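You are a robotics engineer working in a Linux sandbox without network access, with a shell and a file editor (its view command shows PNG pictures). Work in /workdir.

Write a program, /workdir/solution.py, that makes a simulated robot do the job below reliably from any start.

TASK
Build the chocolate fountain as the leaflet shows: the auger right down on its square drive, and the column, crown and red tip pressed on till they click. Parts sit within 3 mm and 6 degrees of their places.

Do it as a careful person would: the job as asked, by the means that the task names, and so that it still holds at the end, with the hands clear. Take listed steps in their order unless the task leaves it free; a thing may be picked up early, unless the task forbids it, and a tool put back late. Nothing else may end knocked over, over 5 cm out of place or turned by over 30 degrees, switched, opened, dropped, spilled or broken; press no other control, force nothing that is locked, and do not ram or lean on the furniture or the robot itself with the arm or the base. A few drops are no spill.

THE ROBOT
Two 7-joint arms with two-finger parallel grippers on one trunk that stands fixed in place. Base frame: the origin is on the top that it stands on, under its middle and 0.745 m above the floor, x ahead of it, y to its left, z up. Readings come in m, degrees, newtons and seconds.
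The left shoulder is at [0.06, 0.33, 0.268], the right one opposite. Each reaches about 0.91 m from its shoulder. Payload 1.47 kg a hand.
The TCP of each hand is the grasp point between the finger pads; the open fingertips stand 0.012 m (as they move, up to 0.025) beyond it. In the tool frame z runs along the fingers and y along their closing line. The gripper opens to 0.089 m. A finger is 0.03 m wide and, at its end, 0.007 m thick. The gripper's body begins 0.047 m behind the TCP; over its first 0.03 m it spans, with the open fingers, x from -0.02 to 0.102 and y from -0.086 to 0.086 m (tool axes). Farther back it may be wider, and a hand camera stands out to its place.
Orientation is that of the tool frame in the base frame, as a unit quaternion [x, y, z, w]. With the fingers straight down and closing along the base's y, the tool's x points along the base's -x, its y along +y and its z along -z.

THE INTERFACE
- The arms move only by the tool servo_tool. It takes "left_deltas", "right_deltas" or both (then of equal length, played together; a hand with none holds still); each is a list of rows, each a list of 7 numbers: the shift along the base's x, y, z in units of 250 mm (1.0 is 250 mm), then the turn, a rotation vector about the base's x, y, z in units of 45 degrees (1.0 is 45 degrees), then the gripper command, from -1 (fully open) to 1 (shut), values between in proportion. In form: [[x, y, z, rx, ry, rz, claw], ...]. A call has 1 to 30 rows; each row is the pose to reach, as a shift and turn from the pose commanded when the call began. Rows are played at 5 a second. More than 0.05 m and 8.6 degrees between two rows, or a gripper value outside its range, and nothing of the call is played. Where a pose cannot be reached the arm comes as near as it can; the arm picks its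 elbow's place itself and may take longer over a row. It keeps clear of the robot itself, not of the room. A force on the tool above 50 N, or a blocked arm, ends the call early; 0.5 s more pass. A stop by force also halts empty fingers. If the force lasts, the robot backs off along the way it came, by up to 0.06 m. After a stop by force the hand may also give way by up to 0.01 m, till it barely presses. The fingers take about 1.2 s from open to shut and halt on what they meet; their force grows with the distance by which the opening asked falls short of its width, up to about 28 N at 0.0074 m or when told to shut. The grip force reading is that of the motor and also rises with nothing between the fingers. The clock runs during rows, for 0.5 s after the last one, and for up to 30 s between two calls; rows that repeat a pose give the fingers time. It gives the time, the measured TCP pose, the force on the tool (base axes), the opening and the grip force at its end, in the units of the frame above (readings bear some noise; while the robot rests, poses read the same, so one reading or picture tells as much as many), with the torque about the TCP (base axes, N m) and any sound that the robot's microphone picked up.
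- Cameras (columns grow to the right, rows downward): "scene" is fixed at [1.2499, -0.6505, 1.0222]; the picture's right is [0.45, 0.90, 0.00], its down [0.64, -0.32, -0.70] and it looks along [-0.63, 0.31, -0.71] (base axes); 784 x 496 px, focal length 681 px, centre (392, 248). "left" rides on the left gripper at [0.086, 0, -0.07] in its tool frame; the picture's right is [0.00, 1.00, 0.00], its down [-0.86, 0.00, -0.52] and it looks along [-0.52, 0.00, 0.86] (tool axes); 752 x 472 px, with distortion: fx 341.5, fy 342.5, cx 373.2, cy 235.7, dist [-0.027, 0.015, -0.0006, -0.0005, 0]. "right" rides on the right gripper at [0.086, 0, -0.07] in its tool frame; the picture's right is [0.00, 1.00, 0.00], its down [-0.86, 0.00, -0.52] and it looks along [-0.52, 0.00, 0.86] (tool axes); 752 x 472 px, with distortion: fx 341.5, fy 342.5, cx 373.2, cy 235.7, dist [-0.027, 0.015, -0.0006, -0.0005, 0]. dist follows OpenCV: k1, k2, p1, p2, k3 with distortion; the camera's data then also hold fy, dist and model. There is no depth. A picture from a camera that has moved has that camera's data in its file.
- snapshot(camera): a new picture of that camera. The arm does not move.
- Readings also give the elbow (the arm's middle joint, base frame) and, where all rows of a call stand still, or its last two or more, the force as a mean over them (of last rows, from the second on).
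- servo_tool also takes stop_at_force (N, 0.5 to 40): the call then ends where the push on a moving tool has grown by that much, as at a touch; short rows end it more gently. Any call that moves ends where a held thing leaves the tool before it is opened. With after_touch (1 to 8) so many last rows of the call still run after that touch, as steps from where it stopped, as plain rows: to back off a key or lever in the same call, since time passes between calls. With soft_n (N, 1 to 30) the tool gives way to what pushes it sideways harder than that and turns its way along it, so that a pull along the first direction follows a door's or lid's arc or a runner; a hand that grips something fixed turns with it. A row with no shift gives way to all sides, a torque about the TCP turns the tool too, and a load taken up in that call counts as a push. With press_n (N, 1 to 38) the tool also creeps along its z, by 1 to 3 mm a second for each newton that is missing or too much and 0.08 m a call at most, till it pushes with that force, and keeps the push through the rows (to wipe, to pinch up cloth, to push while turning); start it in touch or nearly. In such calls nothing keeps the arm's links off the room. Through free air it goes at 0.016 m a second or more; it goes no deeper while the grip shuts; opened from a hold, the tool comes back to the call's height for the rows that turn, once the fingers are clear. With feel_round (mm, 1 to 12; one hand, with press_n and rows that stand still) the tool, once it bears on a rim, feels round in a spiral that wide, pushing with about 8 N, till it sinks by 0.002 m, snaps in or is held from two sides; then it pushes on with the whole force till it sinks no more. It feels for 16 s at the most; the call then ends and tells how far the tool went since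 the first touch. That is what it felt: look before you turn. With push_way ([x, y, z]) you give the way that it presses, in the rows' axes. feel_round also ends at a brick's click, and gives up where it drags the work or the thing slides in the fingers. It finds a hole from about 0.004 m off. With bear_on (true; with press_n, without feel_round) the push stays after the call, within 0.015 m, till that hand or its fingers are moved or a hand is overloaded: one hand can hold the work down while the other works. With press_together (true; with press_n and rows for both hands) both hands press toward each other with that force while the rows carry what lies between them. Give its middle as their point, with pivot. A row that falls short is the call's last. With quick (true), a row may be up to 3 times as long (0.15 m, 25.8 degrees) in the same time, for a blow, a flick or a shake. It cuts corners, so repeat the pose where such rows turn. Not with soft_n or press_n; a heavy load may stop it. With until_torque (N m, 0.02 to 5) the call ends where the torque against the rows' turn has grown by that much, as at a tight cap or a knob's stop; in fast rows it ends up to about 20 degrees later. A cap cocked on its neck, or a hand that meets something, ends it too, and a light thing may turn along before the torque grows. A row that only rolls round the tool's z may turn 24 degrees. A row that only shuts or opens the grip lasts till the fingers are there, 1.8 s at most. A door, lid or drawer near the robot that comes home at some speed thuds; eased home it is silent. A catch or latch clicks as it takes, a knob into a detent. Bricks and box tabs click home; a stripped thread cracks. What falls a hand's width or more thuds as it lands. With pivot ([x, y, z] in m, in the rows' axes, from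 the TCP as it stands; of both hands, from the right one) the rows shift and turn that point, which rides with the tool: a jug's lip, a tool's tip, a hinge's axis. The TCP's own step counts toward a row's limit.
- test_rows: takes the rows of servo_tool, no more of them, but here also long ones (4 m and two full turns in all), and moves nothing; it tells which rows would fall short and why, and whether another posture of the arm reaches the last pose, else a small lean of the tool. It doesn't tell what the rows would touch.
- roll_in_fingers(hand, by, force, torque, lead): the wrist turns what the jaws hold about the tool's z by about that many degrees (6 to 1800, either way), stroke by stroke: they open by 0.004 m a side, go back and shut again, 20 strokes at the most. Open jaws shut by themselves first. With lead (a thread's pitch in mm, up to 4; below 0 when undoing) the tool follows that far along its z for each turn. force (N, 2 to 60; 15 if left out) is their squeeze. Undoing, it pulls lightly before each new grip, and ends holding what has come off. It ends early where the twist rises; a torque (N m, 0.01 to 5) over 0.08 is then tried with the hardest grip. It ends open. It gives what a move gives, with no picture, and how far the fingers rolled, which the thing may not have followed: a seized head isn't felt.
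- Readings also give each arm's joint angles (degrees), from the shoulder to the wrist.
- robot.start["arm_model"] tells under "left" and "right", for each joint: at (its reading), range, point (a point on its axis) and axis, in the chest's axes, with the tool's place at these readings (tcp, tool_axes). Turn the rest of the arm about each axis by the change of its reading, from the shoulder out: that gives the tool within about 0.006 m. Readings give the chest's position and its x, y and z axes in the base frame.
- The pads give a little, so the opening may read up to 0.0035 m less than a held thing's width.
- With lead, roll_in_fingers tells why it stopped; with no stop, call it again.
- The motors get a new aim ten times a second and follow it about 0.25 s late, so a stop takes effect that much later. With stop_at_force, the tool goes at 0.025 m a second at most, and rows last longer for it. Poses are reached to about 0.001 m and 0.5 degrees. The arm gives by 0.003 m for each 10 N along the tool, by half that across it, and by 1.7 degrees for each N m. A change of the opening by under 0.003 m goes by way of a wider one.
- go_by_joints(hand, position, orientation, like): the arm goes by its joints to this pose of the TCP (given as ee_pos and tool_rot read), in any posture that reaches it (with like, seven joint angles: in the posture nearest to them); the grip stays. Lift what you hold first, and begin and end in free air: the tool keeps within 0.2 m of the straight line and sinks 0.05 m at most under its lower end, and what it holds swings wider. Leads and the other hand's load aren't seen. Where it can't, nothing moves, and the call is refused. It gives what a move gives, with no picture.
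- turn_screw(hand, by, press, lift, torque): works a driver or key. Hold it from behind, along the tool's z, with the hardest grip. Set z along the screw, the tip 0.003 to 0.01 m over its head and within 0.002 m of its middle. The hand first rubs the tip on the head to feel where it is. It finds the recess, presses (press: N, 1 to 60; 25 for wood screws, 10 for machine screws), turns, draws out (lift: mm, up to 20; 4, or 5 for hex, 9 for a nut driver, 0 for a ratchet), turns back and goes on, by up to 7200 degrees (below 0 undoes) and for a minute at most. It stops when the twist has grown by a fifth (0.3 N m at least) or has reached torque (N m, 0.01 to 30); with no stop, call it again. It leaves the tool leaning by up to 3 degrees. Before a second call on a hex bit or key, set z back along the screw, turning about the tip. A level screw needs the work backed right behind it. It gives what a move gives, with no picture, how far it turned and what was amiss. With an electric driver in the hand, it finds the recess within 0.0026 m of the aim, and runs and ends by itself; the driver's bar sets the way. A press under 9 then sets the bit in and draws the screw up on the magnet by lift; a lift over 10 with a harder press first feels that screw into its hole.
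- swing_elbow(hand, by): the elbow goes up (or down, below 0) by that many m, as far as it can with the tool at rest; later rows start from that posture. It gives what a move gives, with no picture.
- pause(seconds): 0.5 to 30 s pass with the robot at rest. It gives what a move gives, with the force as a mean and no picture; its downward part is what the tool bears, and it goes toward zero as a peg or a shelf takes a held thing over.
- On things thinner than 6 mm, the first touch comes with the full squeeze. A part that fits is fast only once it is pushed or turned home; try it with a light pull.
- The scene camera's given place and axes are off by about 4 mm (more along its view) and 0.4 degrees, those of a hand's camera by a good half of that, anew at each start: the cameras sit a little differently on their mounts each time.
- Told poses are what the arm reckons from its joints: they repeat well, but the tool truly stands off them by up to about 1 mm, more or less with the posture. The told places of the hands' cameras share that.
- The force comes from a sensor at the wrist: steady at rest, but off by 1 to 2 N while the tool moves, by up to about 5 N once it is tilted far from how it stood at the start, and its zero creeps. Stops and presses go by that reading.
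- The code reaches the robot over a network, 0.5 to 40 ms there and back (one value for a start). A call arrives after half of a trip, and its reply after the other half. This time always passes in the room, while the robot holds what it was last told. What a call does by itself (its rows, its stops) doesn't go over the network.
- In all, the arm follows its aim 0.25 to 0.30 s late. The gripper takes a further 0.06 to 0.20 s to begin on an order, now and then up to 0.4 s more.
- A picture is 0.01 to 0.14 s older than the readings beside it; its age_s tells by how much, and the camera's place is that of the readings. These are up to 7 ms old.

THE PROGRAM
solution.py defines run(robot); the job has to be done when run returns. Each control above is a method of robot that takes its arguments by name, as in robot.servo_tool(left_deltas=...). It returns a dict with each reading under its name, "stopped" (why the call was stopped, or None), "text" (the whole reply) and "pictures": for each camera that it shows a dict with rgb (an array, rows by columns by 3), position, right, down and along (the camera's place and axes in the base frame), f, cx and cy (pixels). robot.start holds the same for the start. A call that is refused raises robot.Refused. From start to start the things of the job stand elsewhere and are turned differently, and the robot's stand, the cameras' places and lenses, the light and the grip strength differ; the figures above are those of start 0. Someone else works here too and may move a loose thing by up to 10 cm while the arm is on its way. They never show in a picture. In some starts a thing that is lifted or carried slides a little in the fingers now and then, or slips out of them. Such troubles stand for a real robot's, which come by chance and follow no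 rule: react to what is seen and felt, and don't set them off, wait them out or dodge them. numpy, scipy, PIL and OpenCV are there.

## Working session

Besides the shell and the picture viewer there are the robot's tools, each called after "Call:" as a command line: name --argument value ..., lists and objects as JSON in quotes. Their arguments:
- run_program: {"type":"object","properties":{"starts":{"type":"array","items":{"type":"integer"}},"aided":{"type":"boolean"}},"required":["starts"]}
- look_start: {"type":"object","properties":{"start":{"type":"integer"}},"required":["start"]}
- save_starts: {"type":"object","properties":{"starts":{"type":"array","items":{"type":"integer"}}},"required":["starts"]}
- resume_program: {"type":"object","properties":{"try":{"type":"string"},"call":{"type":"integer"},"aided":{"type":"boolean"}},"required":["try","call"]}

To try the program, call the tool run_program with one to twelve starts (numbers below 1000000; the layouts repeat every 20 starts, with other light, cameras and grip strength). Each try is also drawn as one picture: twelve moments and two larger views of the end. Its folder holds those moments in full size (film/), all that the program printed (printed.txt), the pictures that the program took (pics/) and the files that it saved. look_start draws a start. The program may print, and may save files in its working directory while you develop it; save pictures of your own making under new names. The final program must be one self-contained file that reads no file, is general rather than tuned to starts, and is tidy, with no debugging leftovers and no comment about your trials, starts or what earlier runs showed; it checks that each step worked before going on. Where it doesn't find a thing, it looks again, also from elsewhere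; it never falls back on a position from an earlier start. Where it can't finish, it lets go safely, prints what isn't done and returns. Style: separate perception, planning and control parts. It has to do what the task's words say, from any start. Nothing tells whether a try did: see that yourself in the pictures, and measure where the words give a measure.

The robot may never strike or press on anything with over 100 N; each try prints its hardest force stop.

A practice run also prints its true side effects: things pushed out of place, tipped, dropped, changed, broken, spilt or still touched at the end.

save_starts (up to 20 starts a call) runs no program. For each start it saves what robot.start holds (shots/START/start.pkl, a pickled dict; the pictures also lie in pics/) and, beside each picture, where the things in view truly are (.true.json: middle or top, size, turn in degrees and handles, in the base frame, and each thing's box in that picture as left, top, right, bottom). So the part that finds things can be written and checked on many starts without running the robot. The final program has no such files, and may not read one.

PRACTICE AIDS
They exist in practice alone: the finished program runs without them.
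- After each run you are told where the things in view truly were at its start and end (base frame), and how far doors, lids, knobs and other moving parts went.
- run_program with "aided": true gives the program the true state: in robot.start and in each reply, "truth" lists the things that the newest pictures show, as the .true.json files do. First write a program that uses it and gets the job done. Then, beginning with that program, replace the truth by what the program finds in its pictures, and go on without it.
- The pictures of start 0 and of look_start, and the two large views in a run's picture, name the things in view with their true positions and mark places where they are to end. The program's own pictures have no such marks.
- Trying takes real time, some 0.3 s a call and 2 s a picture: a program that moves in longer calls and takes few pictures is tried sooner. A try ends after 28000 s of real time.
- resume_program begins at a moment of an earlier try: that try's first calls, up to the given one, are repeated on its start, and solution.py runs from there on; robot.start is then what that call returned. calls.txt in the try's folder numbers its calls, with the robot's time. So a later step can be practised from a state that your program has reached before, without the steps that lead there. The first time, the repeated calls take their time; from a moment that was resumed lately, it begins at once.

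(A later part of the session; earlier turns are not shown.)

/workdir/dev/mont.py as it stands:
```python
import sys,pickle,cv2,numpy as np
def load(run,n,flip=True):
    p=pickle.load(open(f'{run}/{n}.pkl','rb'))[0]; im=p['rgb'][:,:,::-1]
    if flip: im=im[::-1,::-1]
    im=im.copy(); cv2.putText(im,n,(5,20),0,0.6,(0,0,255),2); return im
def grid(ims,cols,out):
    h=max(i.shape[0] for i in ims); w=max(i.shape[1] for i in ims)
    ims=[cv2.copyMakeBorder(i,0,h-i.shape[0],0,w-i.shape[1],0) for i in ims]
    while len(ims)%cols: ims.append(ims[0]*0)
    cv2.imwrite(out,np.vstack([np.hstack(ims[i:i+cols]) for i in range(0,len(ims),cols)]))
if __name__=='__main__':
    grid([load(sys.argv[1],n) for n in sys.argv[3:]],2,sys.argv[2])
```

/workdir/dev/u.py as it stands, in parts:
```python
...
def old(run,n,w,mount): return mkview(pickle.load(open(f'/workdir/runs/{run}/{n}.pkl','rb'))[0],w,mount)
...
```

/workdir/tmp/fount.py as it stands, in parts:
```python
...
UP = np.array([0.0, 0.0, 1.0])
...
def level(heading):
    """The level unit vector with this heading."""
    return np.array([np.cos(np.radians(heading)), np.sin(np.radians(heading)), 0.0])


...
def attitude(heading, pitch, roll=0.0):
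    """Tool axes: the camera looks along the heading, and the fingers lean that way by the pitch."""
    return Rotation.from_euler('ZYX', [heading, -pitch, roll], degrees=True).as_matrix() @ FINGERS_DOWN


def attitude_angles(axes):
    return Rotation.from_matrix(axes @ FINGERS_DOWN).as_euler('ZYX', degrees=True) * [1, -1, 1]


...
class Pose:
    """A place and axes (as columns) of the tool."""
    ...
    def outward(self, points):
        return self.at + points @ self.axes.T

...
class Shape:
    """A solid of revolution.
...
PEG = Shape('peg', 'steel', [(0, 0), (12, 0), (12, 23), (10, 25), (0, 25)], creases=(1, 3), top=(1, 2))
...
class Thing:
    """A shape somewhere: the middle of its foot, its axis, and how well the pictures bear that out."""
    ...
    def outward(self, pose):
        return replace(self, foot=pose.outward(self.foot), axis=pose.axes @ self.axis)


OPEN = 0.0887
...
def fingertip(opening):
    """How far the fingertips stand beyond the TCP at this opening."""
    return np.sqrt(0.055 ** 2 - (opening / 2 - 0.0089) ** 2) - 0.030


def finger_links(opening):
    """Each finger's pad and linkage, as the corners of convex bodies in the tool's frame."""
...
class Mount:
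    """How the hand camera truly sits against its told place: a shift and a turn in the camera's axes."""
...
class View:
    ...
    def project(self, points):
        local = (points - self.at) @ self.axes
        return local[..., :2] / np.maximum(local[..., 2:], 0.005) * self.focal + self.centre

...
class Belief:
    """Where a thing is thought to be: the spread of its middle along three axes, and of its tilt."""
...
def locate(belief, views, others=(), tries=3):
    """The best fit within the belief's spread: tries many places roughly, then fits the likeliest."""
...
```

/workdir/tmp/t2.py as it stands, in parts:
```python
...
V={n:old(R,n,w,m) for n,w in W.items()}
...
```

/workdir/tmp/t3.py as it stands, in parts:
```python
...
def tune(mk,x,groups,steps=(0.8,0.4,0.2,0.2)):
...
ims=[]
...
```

View /workdir/tmp/m.png

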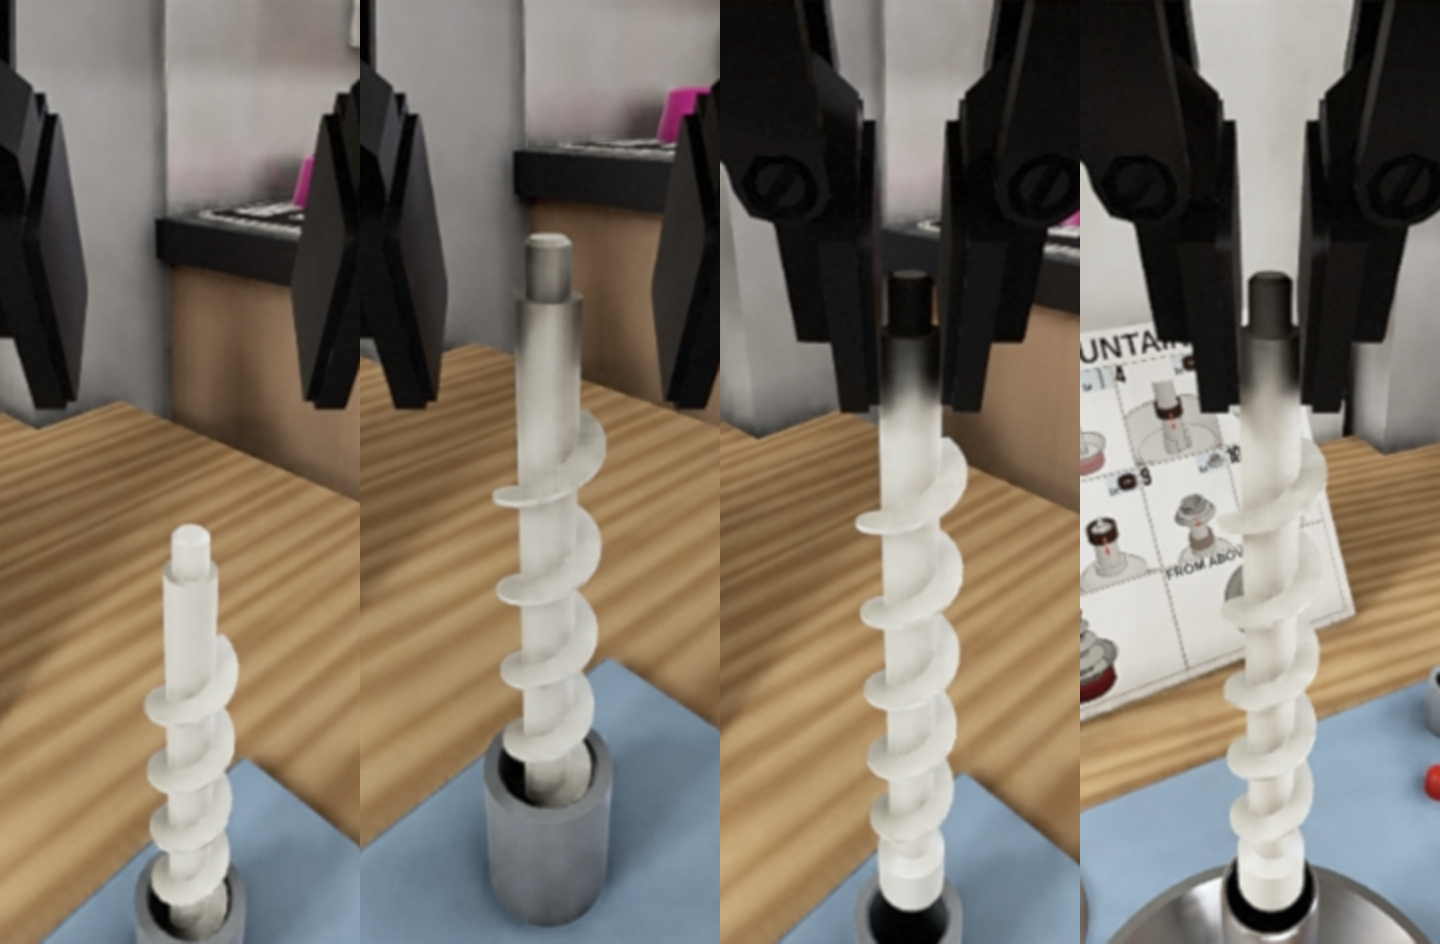

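```bash
cd /workdir; cat > tmp/t8.py <<'E'
import sys; sys.path.insert(0,'dev')
from u import *
m=Mount(); ims=[]
def box(x,y,z): return np.array([(a,b,c) for a in x for b in y for c in z])
cam=np.array([(x,y,z) for x,z in((0.076,-0.076),(0.096,-0.064),(0.106,-0.083),(0.086,-0.095)) for y in(-0.045,0.045)])
for n,h in(('g_open',0),('g_open90',90)):
    v=old('004_start0',n,OPEN,m); T=Pose(np.array([.4,-.25,.34]),attitude(h,0)); im=(255*(v.rgb[...,::-1]/255)**0.55).astype(np.uint8); im=cv2.resize(im,None,fx=2,fy=2,interpolation=cv2.INTER_CUBIC)
    for c in [cam,*finger_links(OPEN)]: cv2.polylines(im,[cv2.convexHull(np.int32(v.project(T.outward(c))*2))],True,(0,255,0),1)
    c=v.project(T.outward(np.array([0,0,-.1])))*2; x0=int(np.clip(c[0]-370,0,760)); ims.append(im[::-1,x0:x0+740][:,::-1][:760])
grid(ims,2,'tmp/m.png')
exec(open('tmp/t3.py').read().split('ims=[]\no=tune')[0])
p=locate(Belief(Thing(PEG,np.array([.3,-.303,.008])),(.008,.008,.001),.5),[V[n] for n in ['brown1_pre','col_at','large_pre','col_done']]); print(p.foot,p.support)
tune(lambda a,b,c,d:Shape('peg','s',[(0,0),(a,0),(a,b-c),(d,b),(0,b)],(1,3),(2,)),[12,25,2,10],[(p.foot,['brown1_pre','col_at','large_pre','col_done'],())])
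V['aug_up']=old('006_start7','aug_up',.0115,m); V['aug_over']=old('006_start7','aug_over',.0115,m); g=[]
for n in('aug_up','aug_over'):
    T=V[n].tool; print(T.at,attitude_angles(T.axes)); c=T.outward(np.array([.015,0,fingertip(.012)]))+level(attitude_angles(T.axes)[0])*.008-UP*.156
    A=Shape('a','w',[(0,0),(9.5,0),(9.5,14),(6,14),(6,168),(4,168),(4,178),(0,178)],(1,4,6),(4,))
    p=locate(Belief(Thing(A,c),(.002,.002,.004),1),[V[n]]); print((p.foot-c)*1e3,p.tilt,p.support); g.append((p.foot,[n],()))
tune(lambda a,b:Shape('a','w',[(0,0),(a,0),(a,b),(6,b),(6,168),(4,168),(4,178),(0,178)],(1,4,6),(4,)),[9.5,14],g)
E
python3 tmp/t8.py
```

```text
[ 0.29 -0.3   0.01] 0.5376046746700548
peg [11.6 25.   2.4  9.2] 0.725 [([290.0, -303.2, 7.6], np.float64(0.61))]
[ 0.71 -0.09  0.26] [45.06 30.16  0.22]
[ 0.92  0.3  -0.03] 0.36182233196517544 0.44659058273164653
[ 0.49 -0.26  0.41] [65.21 30.24  0.16]
[ 0.89  0.83 -0.44] 0.1819199850607931 0.4375536122540115
a [ 9.7 13.8] 0.687 [([720.8, -83.0, 71.8], np.float64(0.45)), ([491.3, -252.5, 227.4], np.float64(0.43))]
```

View /workdir/tmp/m.png

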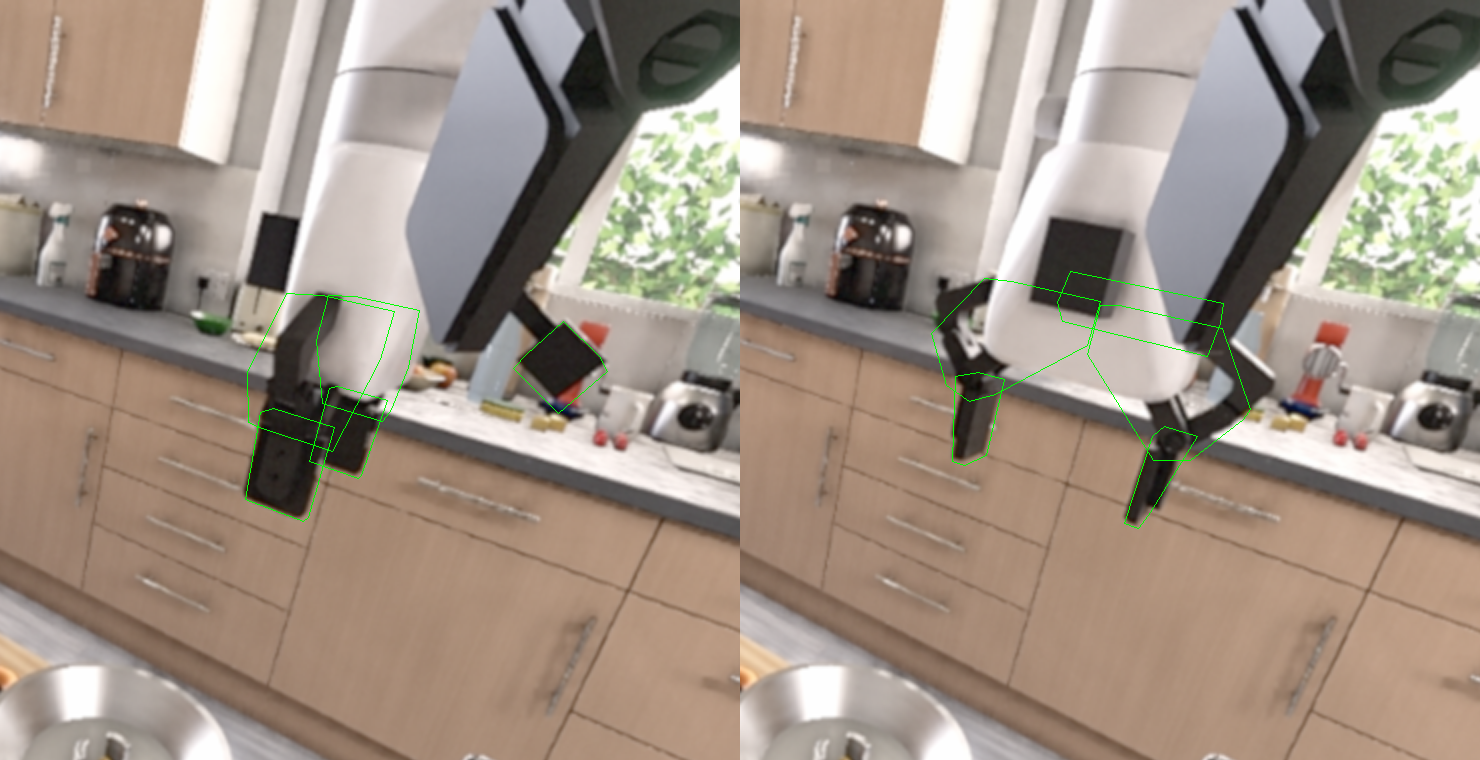

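```bash
cd /workdir && ls -la . src dev tmp data && cat src/a_head.py
```

```text
.:
total 44
drwxr-xr-x 10 agent agent 4096 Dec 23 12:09 .
drwxr-xr-x 22 root  root  4096 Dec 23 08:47 ..
drwxr-xr-x  2 agent agent 4096 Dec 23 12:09 data
drwxr-xr-x  2 agent agent 4096 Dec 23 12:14 dev
drwxr-xr-x  2 agent agent 4096 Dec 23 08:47 pics
drwxr-xr-x 25 agent agent 4096 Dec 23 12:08 runs
drwxr-xr-x 22 agent agent 4096 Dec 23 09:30 shots
-rw-r--r--  1 agent agent 3404 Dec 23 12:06 solution.py
drwxr-xr-x  2 agent agent 4096 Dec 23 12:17 src
drwxr-xr-x  3 agent agent 4096 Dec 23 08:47 start0
drwxr-xr-x  2 agent agent 4096 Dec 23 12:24 tmp

data:
total 153564
drwxr-xr-x  2 agent agent    4096 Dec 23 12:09 .
drwxr-xr-x 10 agent agent    4096 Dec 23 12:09 ..
-rw-r--r--  1 agent agent 9825841 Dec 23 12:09 survey_1.pkl
-rw-r--r--  1 agent agent 9826703 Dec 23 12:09 survey_10.pkl
-rw-r--r--  1 agent agent 9826764 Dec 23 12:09 survey_14.pkl
-rw-r--r--  1 agent agent 9825812 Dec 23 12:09 survey_2.pkl
-rw-r--r--  1 agent agent 9826672 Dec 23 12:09 survey_20.pkl
-rw-r--r--  1 agent agent 9825727 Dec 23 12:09 survey_23.pkl
-rw-r--r--  1 agent agent 9826739 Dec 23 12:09 survey_24.pkl
-rw-r--r--  1 agent agent 9825775 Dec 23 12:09 survey_25.pkl
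-rw-r--r--  1 agent agent 9825756 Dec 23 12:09 survey_26.pkl
-rw-r--r--  1 agent agent 9825754 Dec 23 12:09 survey_28.pkl
-rw-r--r--  1 agent agent 9824822 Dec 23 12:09 survey_29.pkl
-rw-r--r--  1 agent agent 9825745 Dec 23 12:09 survey_31.pkl
-rw-r--r--  1 agent agent 9826681 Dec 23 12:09 survey_32.pkl
-rw-r--r--  1 agent agent 9825789 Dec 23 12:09 survey_37.pkl
-rw-r--r--  1 agent agent 9825766 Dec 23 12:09 survey_38.pkl
-rw-r--r--  1 agent agent 9825462 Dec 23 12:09 survey_39.pkl

dev:
total 36
drwxr-xr-x  2 agent agent 4096 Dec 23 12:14 .
drwxr-xr-x 10 agent agent 4096 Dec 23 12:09 ..
-rw-r--r--  1 agent agent 5399 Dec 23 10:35 geo.py
-rw-r--r--  1 agent agent  791 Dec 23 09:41 kin.py
-rw-r--r--  1 agent agent 3723 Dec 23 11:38 lib0.py
-rw-r--r--  1 agent agent  634 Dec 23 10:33 mont.py
-rw-r--r--  1 agent agent 2596 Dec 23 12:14 u.py
-rw-r--r--  1 agent agent 1642 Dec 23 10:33 vis0.py

src:
total 40
drwxr-xr-x  2 agent agent  4096 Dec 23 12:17 .
drwxr-xr-x 10 agent agent  4096 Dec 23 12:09 ..
-rw-r--r--  1 agent agent  6384 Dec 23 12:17 a_head.py
-rw-r--r--  1 agent agent 11787 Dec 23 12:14 b_perception.py
-rw-r--r--  1 agent agent  9780 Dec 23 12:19 b_perception2.py

tmp:
total 18884
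drwxr-xr-x  2 agent agent    4096 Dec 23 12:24 .
drwxr-xr-x 10 agent agent    4096 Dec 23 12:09 ..
-rw-r--r--  1 agent agent 2932549 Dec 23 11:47 a.png
-rw-r--r--  1 agent agent  421024 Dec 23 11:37 b.png
-rw-r--r--  1 agent agent    1264 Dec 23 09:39 cam.py
-rw-r--r--  1 agent agent  118127 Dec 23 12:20 cand0.pkl
-rw-r--r--  1 agent agent  118122 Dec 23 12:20 cand1.pkl
-rw-r--r--  1 agent agent    2591 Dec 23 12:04 collect.py
-rw-r--r--  1 agent agent   27951 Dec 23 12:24 fount.py
-rw-r--r--  1 agent agent     616 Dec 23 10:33 g.py
-rw-r--r--  1 agent agent    1103 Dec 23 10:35 g1.py
-rw-r--r--  1 agent agent    1069 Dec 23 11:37 g2.py
-rw-r--r--  1 agent agent     618 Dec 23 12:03 ik.py
-rw-r--r--  1 agent agent     746 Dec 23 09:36 list.py
-rw-r--r--  1 agent agent     723 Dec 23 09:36 list2.py
-rw-r--r--  1 agent agent 1299030 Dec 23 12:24 m.png
-rw-r--r--  1 agent agent 2839121 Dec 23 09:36 m0.png
-rw-r--r--  1 agent agent 2928234 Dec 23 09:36 m12.png
-rw-r--r--  1 agent agent 2815059 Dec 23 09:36 m16.png
-rw-r--r--  1 agent agent     513 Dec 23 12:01 m20.py
-rw-r--r--  1 agent agent 2946382 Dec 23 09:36 m4.png
-rw-r--r--  1 agent agent 2780356 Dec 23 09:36 m8.png
-rw-r--r--  1 agent agent     718 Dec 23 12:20 o0
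-rw-r--r--  1 agent agent     721 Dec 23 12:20 o1
-rw-r--r--  1 agent agent     429 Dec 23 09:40 q.py
-rw-r--r--  1 agent agent     882 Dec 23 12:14 t1.py
-rw-r--r--  1 agent agent    1669 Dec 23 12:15 t2.py
-rw-r--r--  1 agent agent    3349 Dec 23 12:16 t3.py
-rw-r--r--  1 agent agent     594 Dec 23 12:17 t4.py
-rw-r--r--  1 agent agent    1581 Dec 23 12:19 t5.py
-rw-r--r--  1 agent agent    1106 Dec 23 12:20 t6.py
-rw-r--r--  1 agent agent     793 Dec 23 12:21 t7.py
-rw-r--r--  1 agent agent    1790 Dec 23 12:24 t8.py
-rw-r--r--  1 agent agent     307 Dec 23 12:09 v.py
"""Builds the chocolate fountain with the right arm and its hand camera.

Every part is a solid of revolution of known section. Perception fits these sections to the edges in the
pictures, planning picks grips and ways that clear everything, and control moves the arm and feels each
part home. Lengths are in metres (sections in mm) and angles in degrees.
"""
from dataclasses import dataclass, field, replace
from functools import lru_cache

import cv2
import numpy as np
from scipy.spatial.transform import Rotation

MM = 0.001
UP = np.array([0.0, 0.0, 1.0])


# ======================================================================================================
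# Geometry and the things of the job
# ======================================================================================================

def unit(v):
    return v / np.maximum(np.linalg.norm(v, axis=-1, keepdims=True), 1e-12)


def length(v):
    return float(np.linalg.norm(v))


def level(heading):
    """The level unit vector with this heading."""
    return np.array([np.cos(np.radians(heading)), np.sin(np.radians(heading)), 0.0])


def heading_of(v):
    return np.degrees(np.arctan2(v[..., 1], v[..., 0]))


def angle_between(a, b):
    return float(np.degrees(np.arccos(np.clip(a @ b, -1, 1))))


def turn(rotation_vector):
    return Rotation.from_rotvec(rotation_vector).as_matrix()


def turn_onto(a, b):
    """The least rotation that takes direction a to direction b."""
    axis = np.cross(a, b)
    if length(axis) < 1e-9:
        axis = across(a)[0]
    return turn(unit(axis) * np.radians(angle_between(a, b)))


def across(axis):
    """Two unit vectors square to the axis (or to each of many axes) and to each other."""
    other = np.where(np.abs(axis[..., :1]) < 0.8, [1.0, 0.0, 0.0], [0.0, 1.0, 0.0])
    second = unit(np.cross(axis, other))
    return np.cross(second, axis), second


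FINGERS_DOWN = np.diag([-1.0, 1.0, -1.0])


def attitude(heading, pitch, roll=0.0):
    """Tool axes: the camera looks along the heading, and the fingers lean that way by the pitch."""
    return Rotation.from_euler('ZYX', [heading, -pitch, roll], degrees=True).as_matrix() @ FINGERS_DOWN


def attitude_angles(axes):
    return Rotation.from_matrix(axes @ FINGERS_DOWN).as_euler('ZYX', degrees=True) * [1, -1, 1]


@dataclass(frozen=True)
class Pose:
    """A place and axes (as columns) of the tool."""
    at: np.ndarray
    axes: np.ndarray

    def shifted(self, by):
        return Pose(self.at + by, self.axes)

    def turned(self, rotation, about):
        return Pose(about + rotation @ (self.at - about), rotation @ self.axes)

    def outward(self, points):
        return self.at + points @ self.axes.T

    def inward(self, points):
        return (points - self.at) @ self.axes


class Shape:
    """A solid of revolution.

    section: (radius, height) corners, up the outside and in over the top.
    creases: the corners that show as edges; top: those of them that always show from above.
    """

    def __init__(self, name, colour, section, creases, top):
        self.name, self.colour = name, colour
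        self.section = np.array(section, float) * MM
        self.creases = self.section[list(creases)]
        self.top = self.section[list(top)]
        self.radius, self.height = self.section.max(0)
        self.foot_radius = self.section[self.section[:, 1] < 2 * MM, 0].max()


def tier(name, rim, bend, creases=(2, 4, 5, 6)):
    section = [(15.4, 0), (rim - 1.5, 0), (rim, 0.8), bend, (21, 13.8), (21, 26), (15.4, 26)]
    return Shape(name, 'steel', section, creases, top=(2, 5, 6))


BASE = Shape('base', 'steel', [(0, 0), (72, 0), (72, 50), (91, 81), (91, 84), (85.3, 84), (59, 54), (0, 54)],
             creases=(4, 5, 6), top=(4, 5))
COLUMN = Shape('column', 'steel', [(13, 0), (15, 0), (15, 162), (13, 162)], creases=(1, 2, 3), top=(2, 3))
AUGER = Shape('auger', 'white', [(0, 0), (6, 0), (6, 168), (4, 168), (4, 178), (0, 178)], creases=(1, 2, 4), top=(4,))
SPACER = Shape('spacer', 'brown', [(16.6, 0), (21, 0), (21, 18), (16.3, 18), (15.5, 17), (15.5, 1)],
               creases=(0, 1, 2, 3), top=(2, 3))
LARGE_TIER = tier('large tier', 60, (44, 8.6))
MEDIUM_TIER = tier('medium tier', 48, (38, 9))
SMALL_TIER = tier('small tier', 36, (31, 10), creases=(2, 3, 4, 5, 6))
CROWN = Shape('crown', 'copper', [(15.3, 0), (20, 0), (20, 9), (28, 15.2), (28, 18), (12.6, 10.5), (12.6, 8), (15.3, 8)],
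              creases=(1, 3, 4, 5), top=(4, 5))
TIP = Shape('red tip', 'red', [(4.3, 0), (9, 0), (9, 15), (6, 20), (0, 20), (0, 10), (4.3, 10)],
            creases=(1, 3), top=(1, 2, 3))
CUP = Shape('cup', 'steel', [(13, 0), (17, 0), (17, 45), (13, 45)], creases=(1, 2, 3), top=(2, 3))
PEG = Shape('peg', 'steel', [(0, 0), (12, 0), (12, 23), (10, 25), (0, 25)], creases=(1, 3), top=(1, 2))


@dataclass(frozen=True, eq=False)
class Thing:
    """A shape somewhere: the middle of its foot, its axis, and how well the pictures bear that out."""
    shape: Shape
    foot: np.ndarray
    axis: np.ndarray = field(default_factory=UP.copy)
    support: float = 0.0

    def point(self, height):
        return self.foot + height * self.axis

    @property
    def middle(self):
        return self.point(self.shape.height / 2)

    @property
    def tilt(self):
        return angle_between(self.axis, UP)

    def inward(self, pose):
        return replace(self, foot=pose.inward(self.foot), axis=self.axis @ pose.axes)

    def outward(self, pose):
        return replace(self, foot=pose.outward(self.foot), axis=pose.axes @ self.axis)


OPEN = 0.0887
CAMERA = np.array([0.086, 0.0, -0.07])


def fingertip(opening):
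    """How far the fingertips stand beyond the TCP at this opening."""
    return np.sqrt(0.055 ** 2 - (opening / 2 - 0.0089) ** 2) - 0.030


def finger_links(opening):
    """Each finger's pad and linkage, as the corners of convex bodies in the tool's frame."""
    inner, end = opening / 2, fingertip(opening)
    pad = [(inner, end), (inner + 0.007, end), (inner + 0.016, end - 0.045), (inner, end - 0.045)]
    linkage = [(inner + 0.004, end - 0.035), (inner + 0.019, end - 0.040), (inner + 0.034, end - 0.064),
               (0.055, -0.085), (0.005, -0.085), (0.005, -0.062)]
    return [np.array([(x, side * y, z) for y, z in outline for x in (-half, half)])
            for outline, half in ((pad, 0.015), (linkage, 0.018)) for side in (-1, 1)]
```

```bash
cd /workdir && cat src/b_perception.py
```

```text
# ======================================================================================================
# Perception
# ======================================================================================================

class Mount:
    """How the hand camera truly sits against its told place: a shift and a turn in the camera's axes."""

    def __init__(self):
        self.error = np.zeros(6)


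class View:
    """A picture of the hand camera, rid of distortion, with the tool's pose and opening at the time."""

    def __init__(self, picture, tool, opening, mount):
        self.tool, self.opening, self.mount = tool, opening, mount
        self.focal = np.array([picture['f'], picture.get('fy', picture['f'])])
        self.centre = np.array([picture['cx'], picture['cy']])
        self.told_at = np.array(picture['position'], float)
        self.told_axes = Rotation.from_matrix(np.array([picture[k] for k in ('right', 'down', 'along')]).T).as_matrix()
        self.size = np.array(picture['rgb'].shape[1::-1])
        lens = np.array([[self.focal[0], 0, self.centre[0]], [0, self.focal[1], self.centre[1]], [0, 0, 1]])
        maps = cv2.initUndistortRectifyMap(lens, np.array(picture.get('dist', np.zeros(5)), float), None, lens,
                                           tuple(map(int, self.size)), cv2.CV_32FC1)
        self.rgb = cv2.remap(np.float32(picture['rgb']), *maps, cv2.INTER_CUBIC, borderMode=cv2.BORDER_REPLICATE)
        self.rgb = cv2.GaussianBlur(self.rgb.clip(0, 255), (0, 0), 0.6)
        self.tone = 30 * (self.rgb + 4) ** 0.6 / 3.5
        self.grains = {}
        self.place()
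        self.fingers = np.zeros(self.rgb.shape[:2], np.uint8)
        for corners in finger_links(opening):
            hull = cv2.convexHull(np.int32(self.project(tool.outward(corners)).clip(-3000, 3000)))
            cv2.fillConvexPoly(self.fingers, hull, 1)
        self.fingers = cv2.dilate(self.fingers, np.ones((7, 7))) > 0

    def place(self):
        """Sets the camera's place and axes from what is known of its mount."""
        self.at = self.told_at + self.told_axes @ self.mount.error[:3]
        self.axes = self.told_axes @ turn(self.mount.error[3:])

    def project(self, points):
        local = (points - self.at) @ self.axes
        return local[..., :2] / np.maximum(local[..., 2:], 0.005) * self.focal + self.centre

    def index(self, pixels):
        whole = np.clip(pixels + 0.5, 0, self.size - 1).astype(np.int32)
        return whole[..., 1], whole[..., 0]

    def shows(self, points, pixels):
        """Which points lie within the picture and not behind a finger."""
        within = ((pixels > 4) & (pixels < self.size - 5)).all(-1)
        between = np.abs((points - self.tool.at) @ self.tool.axes[:, 1]) < self.opening / 2 + 0.5 * MM
        return within & (between | ~self.fingers[self.index(pixels)])

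    def agreement(self, pixels, normals, blur):
        """Near 1 where an edge with this normal passes the pixel, near -1 where one crosses it, else 0."""
        if blur not in self.grains:
            dx, dy = (cv2.Scharr(self.tone, cv2.CV_32F, *order) / 32 for order in ((1, 0), (0, 1)))
            xx, yy, xy = (cv2.GaussianBlur((a * b).sum(2), (0, 0), blur) for a, b in ((dx, dx), (dy, dy), (dx, dy)))
            self.grains[blur] = np.dstack([xx - yy, 2 * xy]) / (xx + yy + 6.0 ** 2)[..., None]
        grain = self.grains[blur][self.index(pixels)]
        x, y = normals[..., 0], normals[..., 1]
        return grain[..., 0] * (x * x - y * y) + grain[..., 1] * 2 * x * y

    def nearest_edges(self, pixels, normals, reach):
        """Along each normal: how far off the most likely edge lies (pixels), and its strength."""
        steps = np.arange(-reach - 1, reach + 1.01, 0.5)
        tangents = normals[:, ::-1] * [1, -1]
        line = pixels[:, None] + normals[:, None] * steps[:, None]
        colours = sum(cv2.remap(self.tone, np.float32(line + side * tangents[:, None]), None, cv2.INTER_CUBIC,
                                borderMode=cv2.BORDER_REPLICATE) for side in (-1.2, 0, 1.2)) / 3
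        slope, steps = np.linalg.norm(colours[:, 2:] - colours[:, :-2], axis=2), steps[2:-2]
        before, here, after = slope[:, :-2], slope[:, 1:-1], slope[:, 2:]
        merit = (here >= before) * (here >= after) * np.sqrt(here) * np.exp(-0.5 * (steps / (0.7 * reach)) ** 2)
        best = np.arange(len(pixels)), merit.argmax(1)
        fine = (before[best] - after[best]) / (before[best] - 2 * here[best] + after[best] - 1e-6)
        return steps[best[1]] + 0.25 * fine.clip(-1, 1), here[best] * (merit[best] > 0)


def hidden_by(thing, points, eye):
    """Which points the thing hides from the eye."""
    start, ray = points - thing.foot, unit(eye - points)
    z0, dz = start @ thing.axis, ray @ thing.axis
    start, ray = start - z0[:, None] * thing.axis, ray - dz[:, None] * thing.axis
    rr, rs, ss, z0, dz = (v[:, None] for v in ((ray * ray).sum(1), (ray * start).sum(1), (start * start).sum(1), z0, dz))
    corner = thing.shape.section
    side = np.roll(corner, -1, 0) - corner
    nr, nz = unit(side)[:, 1], -unit(side)[:, 0]
    gap = nr * corner[:, 0] + nz * (corner[:, 1] - z0)
    a, b, c = nr ** 2 * rr - (nz * dz) ** 2, nr ** 2 * rs + gap * nz * dz, nr ** 2 * ss - gap ** 2
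    root = np.sqrt(np.maximum(b * b - a * c, 0))
    way = np.stack([-b - root, -b + root]) / np.where(np.abs(a) < 1e-14, 1e-14, a)
    r = np.sqrt(np.maximum(rr * way ** 2 + 2 * rs * way + ss, 0)) - corner[:, 0]
    z = z0 + dz * way - corner[:, 1]
    along = (r * side[:, 0] + z * side[:, 1]) / (side ** 2).sum(1)
    hit = (np.abs(r * nr + z * nz) < 1e-6) & (along >= 0) & (along <= 1) & (way > 0.8 * MM)
    return hit.any((0, 2))


def contour(thing, view, others=()):
    """Points on the thing's visible creases and outline, with their pixels and the normals there."""
    shape, toward = thing.shape, view.at - thing.foot
    height = toward @ thing.axis
    first = unit(toward - height * thing.axis + 1e-9 * across(thing.axis)[0])
    axes = np.array([first, np.cross(thing.axis, first), thing.axis])
    spacing = 4 * length(view.at - thing.middle) / view.focal[0]
    points, tangents = [], []
    for r, z in shape.creases:
        angle = np.linspace(0, 2 * np.pi, int(np.clip(2 * np.pi * r / spacing, 14, 100)), endpoint=False)
        points.append(np.c_[r * np.cos(angle), r * np.sin(angle), np.full(len(angle), z)])
        tangents.append(np.c_[-np.sin(angle), np.cos(angle), 0 * angle])
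    for (r0, z0), (r1, z1) in zip(shape.section[:-1], shape.section[1:]):
        if z1 - z0 < 2.9 * MM or shape is BASE:
            continue
        cosine = (r0 + (r1 - r0) * (height - z0) / (z1 - z0)) / max(toward @ first, 1e-6)
        if abs(cosine) < 0.9:
            count = int(np.clip(np.hypot(r1 - r0, z1 - z0) / spacing, 2, 40))
            share = (np.arange(count)[:, None] + 1) / (count + 1)
            for sine in np.sqrt(1 - cosine ** 2) * np.array([-1, 1]):
                low, high = (np.array([(r + 1e-5) * cosine, (r + 1e-5) * sine, z]) for r, z in ((r0, z0), (r1, z1)))
                points.append(low + share * (high - low))
                tangents.append(np.tile(unit(high - low), (count, 1)))
    points, tangents = thing.foot + np.vstack(points) @ axes, np.vstack(tangents) @ axes
    seen = view.shows(points, view.project(points))
    sight = unit(thing.middle - view.at)
    for other in (thing, *others):
        reach = sum(np.hypot(t.shape.radius, t.shape.height / 2) for t in (thing, other))
        if seen.any() and length(np.cross(other.middle - view.at, sight)) < reach:
            seen[seen] = ~hidden_by(other, points[seen], view.at)
    points, pixels = points[seen], view.project(points[seen])
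    normals = unit(view.project(points + 1e-4 * tangents[seen]) - pixels)[:, ::-1] * [1, -1]
    return points, pixels, normals


def support(thing, views, others=()):
    """How well the pictures bear the thing out, from about 0 to 1; too little of it in view counts as 0."""
    marks = [view.agreement(*contour(thing, view, others)[1:], 0.7) for view in views]
    weights = [min(len(mark), 60) for mark in marks]
    return sum(w * mark.mean() for w, mark in zip(weights, marks) if w) / (sum(weights) + 6)


def edge_terms(thing, view, others, reach):
    """Misses of the thing's contour in one view, their weights, and how they change with thing and camera."""
    points, pixels, normals = contour(thing, view, others)
    if len(points) < 6:
        return np.zeros(0), np.zeros(0), np.zeros((0, 5)), np.zeros((0, 6))
    miss, strength = view.nearest_edges(pixels, normals, reach)
    local = (points - view.at) @ view.axes
    pull = normals * view.focal / local[:, 2:]
    pull = np.c_[pull, -(pull * local[:, :2]).sum(1) / local[:, 2]]
    world = pull @ view.axes.T
    by_thing = np.c_[world, np.cross(points - thing.middle, world) @ np.transpose(across(thing.axis))]
    by_camera = -np.c_[pull, np.cross(local, pull)]
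    weight = strength ** 2 / (strength ** 2 + 6.0 ** 2) * min(1, 50 / len(points)) / 0.6 ** 2
    return miss, weight, by_thing, by_camera


@dataclass(frozen=True)
class Belief:
    """Where a thing is thought to be: the spread of its middle along three axes, and of its tilt."""
    thing: Thing
    spread: tuple = (10 * MM, 10 * MM, 1.5 * MM)
    tilt: float = 3.0
    axes: np.ndarray = field(default_factory=lambda: np.eye(3))

    def terms(self, thing):
        stiffness = np.zeros((5, 5))
        stiffness[:3, :3] = self.axes @ np.diag(1 / np.square(self.spread)) @ self.axes.T
        stiffness[3:, 3:] = np.eye(2) / np.radians(self.tilt) ** 2
        off = np.r_[self.thing.middle - thing.middle, across(thing.axis) @ np.cross(thing.axis, self.thing.axis)]
        return stiffness, stiffness @ off


def fit(beliefs, views, others=(), reaches=(5, 3, 2, 1.5, 1.5), start=None, mount=None):
    """Moves the things till their contours lie on edges. Given a mount, it is put right as well."""
    things = list(start or [belief.thing for belief in beliefs])
    count = 5 * len(things)
    mount_stiffness = np.diag(1 / np.square([3 * MM] * 3 + [np.radians(0.3)] * 3))
    for reach in reaches:
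        blocks = [(i, *edge_terms(thing, view, [*things[:i], *things[i + 1:], *others], reach))
                  for i, thing in enumerate(things) for view in views]
        miss, weight = (np.concatenate([block[k] for block in blocks]) for k in (1, 2))
        slopes = np.vstack([np.c_[np.zeros((len(a), 5 * i)), a, np.zeros((len(a), count - 5 * i - 5)), b * bool(mount)]
                            for i, _, _, a, b in blocks])
        stiffness, pull = np.zeros((count + 6, count + 6)), np.zeros(count + 6)
        for i, (belief, thing) in enumerate(zip(beliefs, things)):
            stiffness[5 * i:5 * i + 5, 5 * i:5 * i + 5], pull[5 * i:5 * i + 5] = belief.terms(thing)
        stiffness[count:, count:] = mount_stiffness
        if mount:
            pull[count:] = -mount_stiffness @ mount.error
        step = np.zeros(count + 6)
        for scale in reach * np.array([0.6, 0.4, 0.25, 0.25]):
            weighted = slopes.T * (weight / (1 + ((miss - slopes @ step) / scale) ** 2))
            step = np.linalg.solve(weighted @ slopes + stiffness, weighted @ miss + pull)
        for i, (thing, change) in enumerate(zip(things, step[:count].reshape(-1, 5))):
            axis = turn(change[3:] @ across(thing.axis)) @ thing.axis
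            things[i] = Thing(thing.shape, thing.middle + change[:3] - axis * thing.shape.height / 2, axis)
        if mount:
            mount.error = mount.error + step[count:]
            for view in views:
                view.place()
    return [replace(thing, support=support(thing, views, [*things[:i], *things[i + 1:], *others]))
            for i, thing in enumerate(things)]
```

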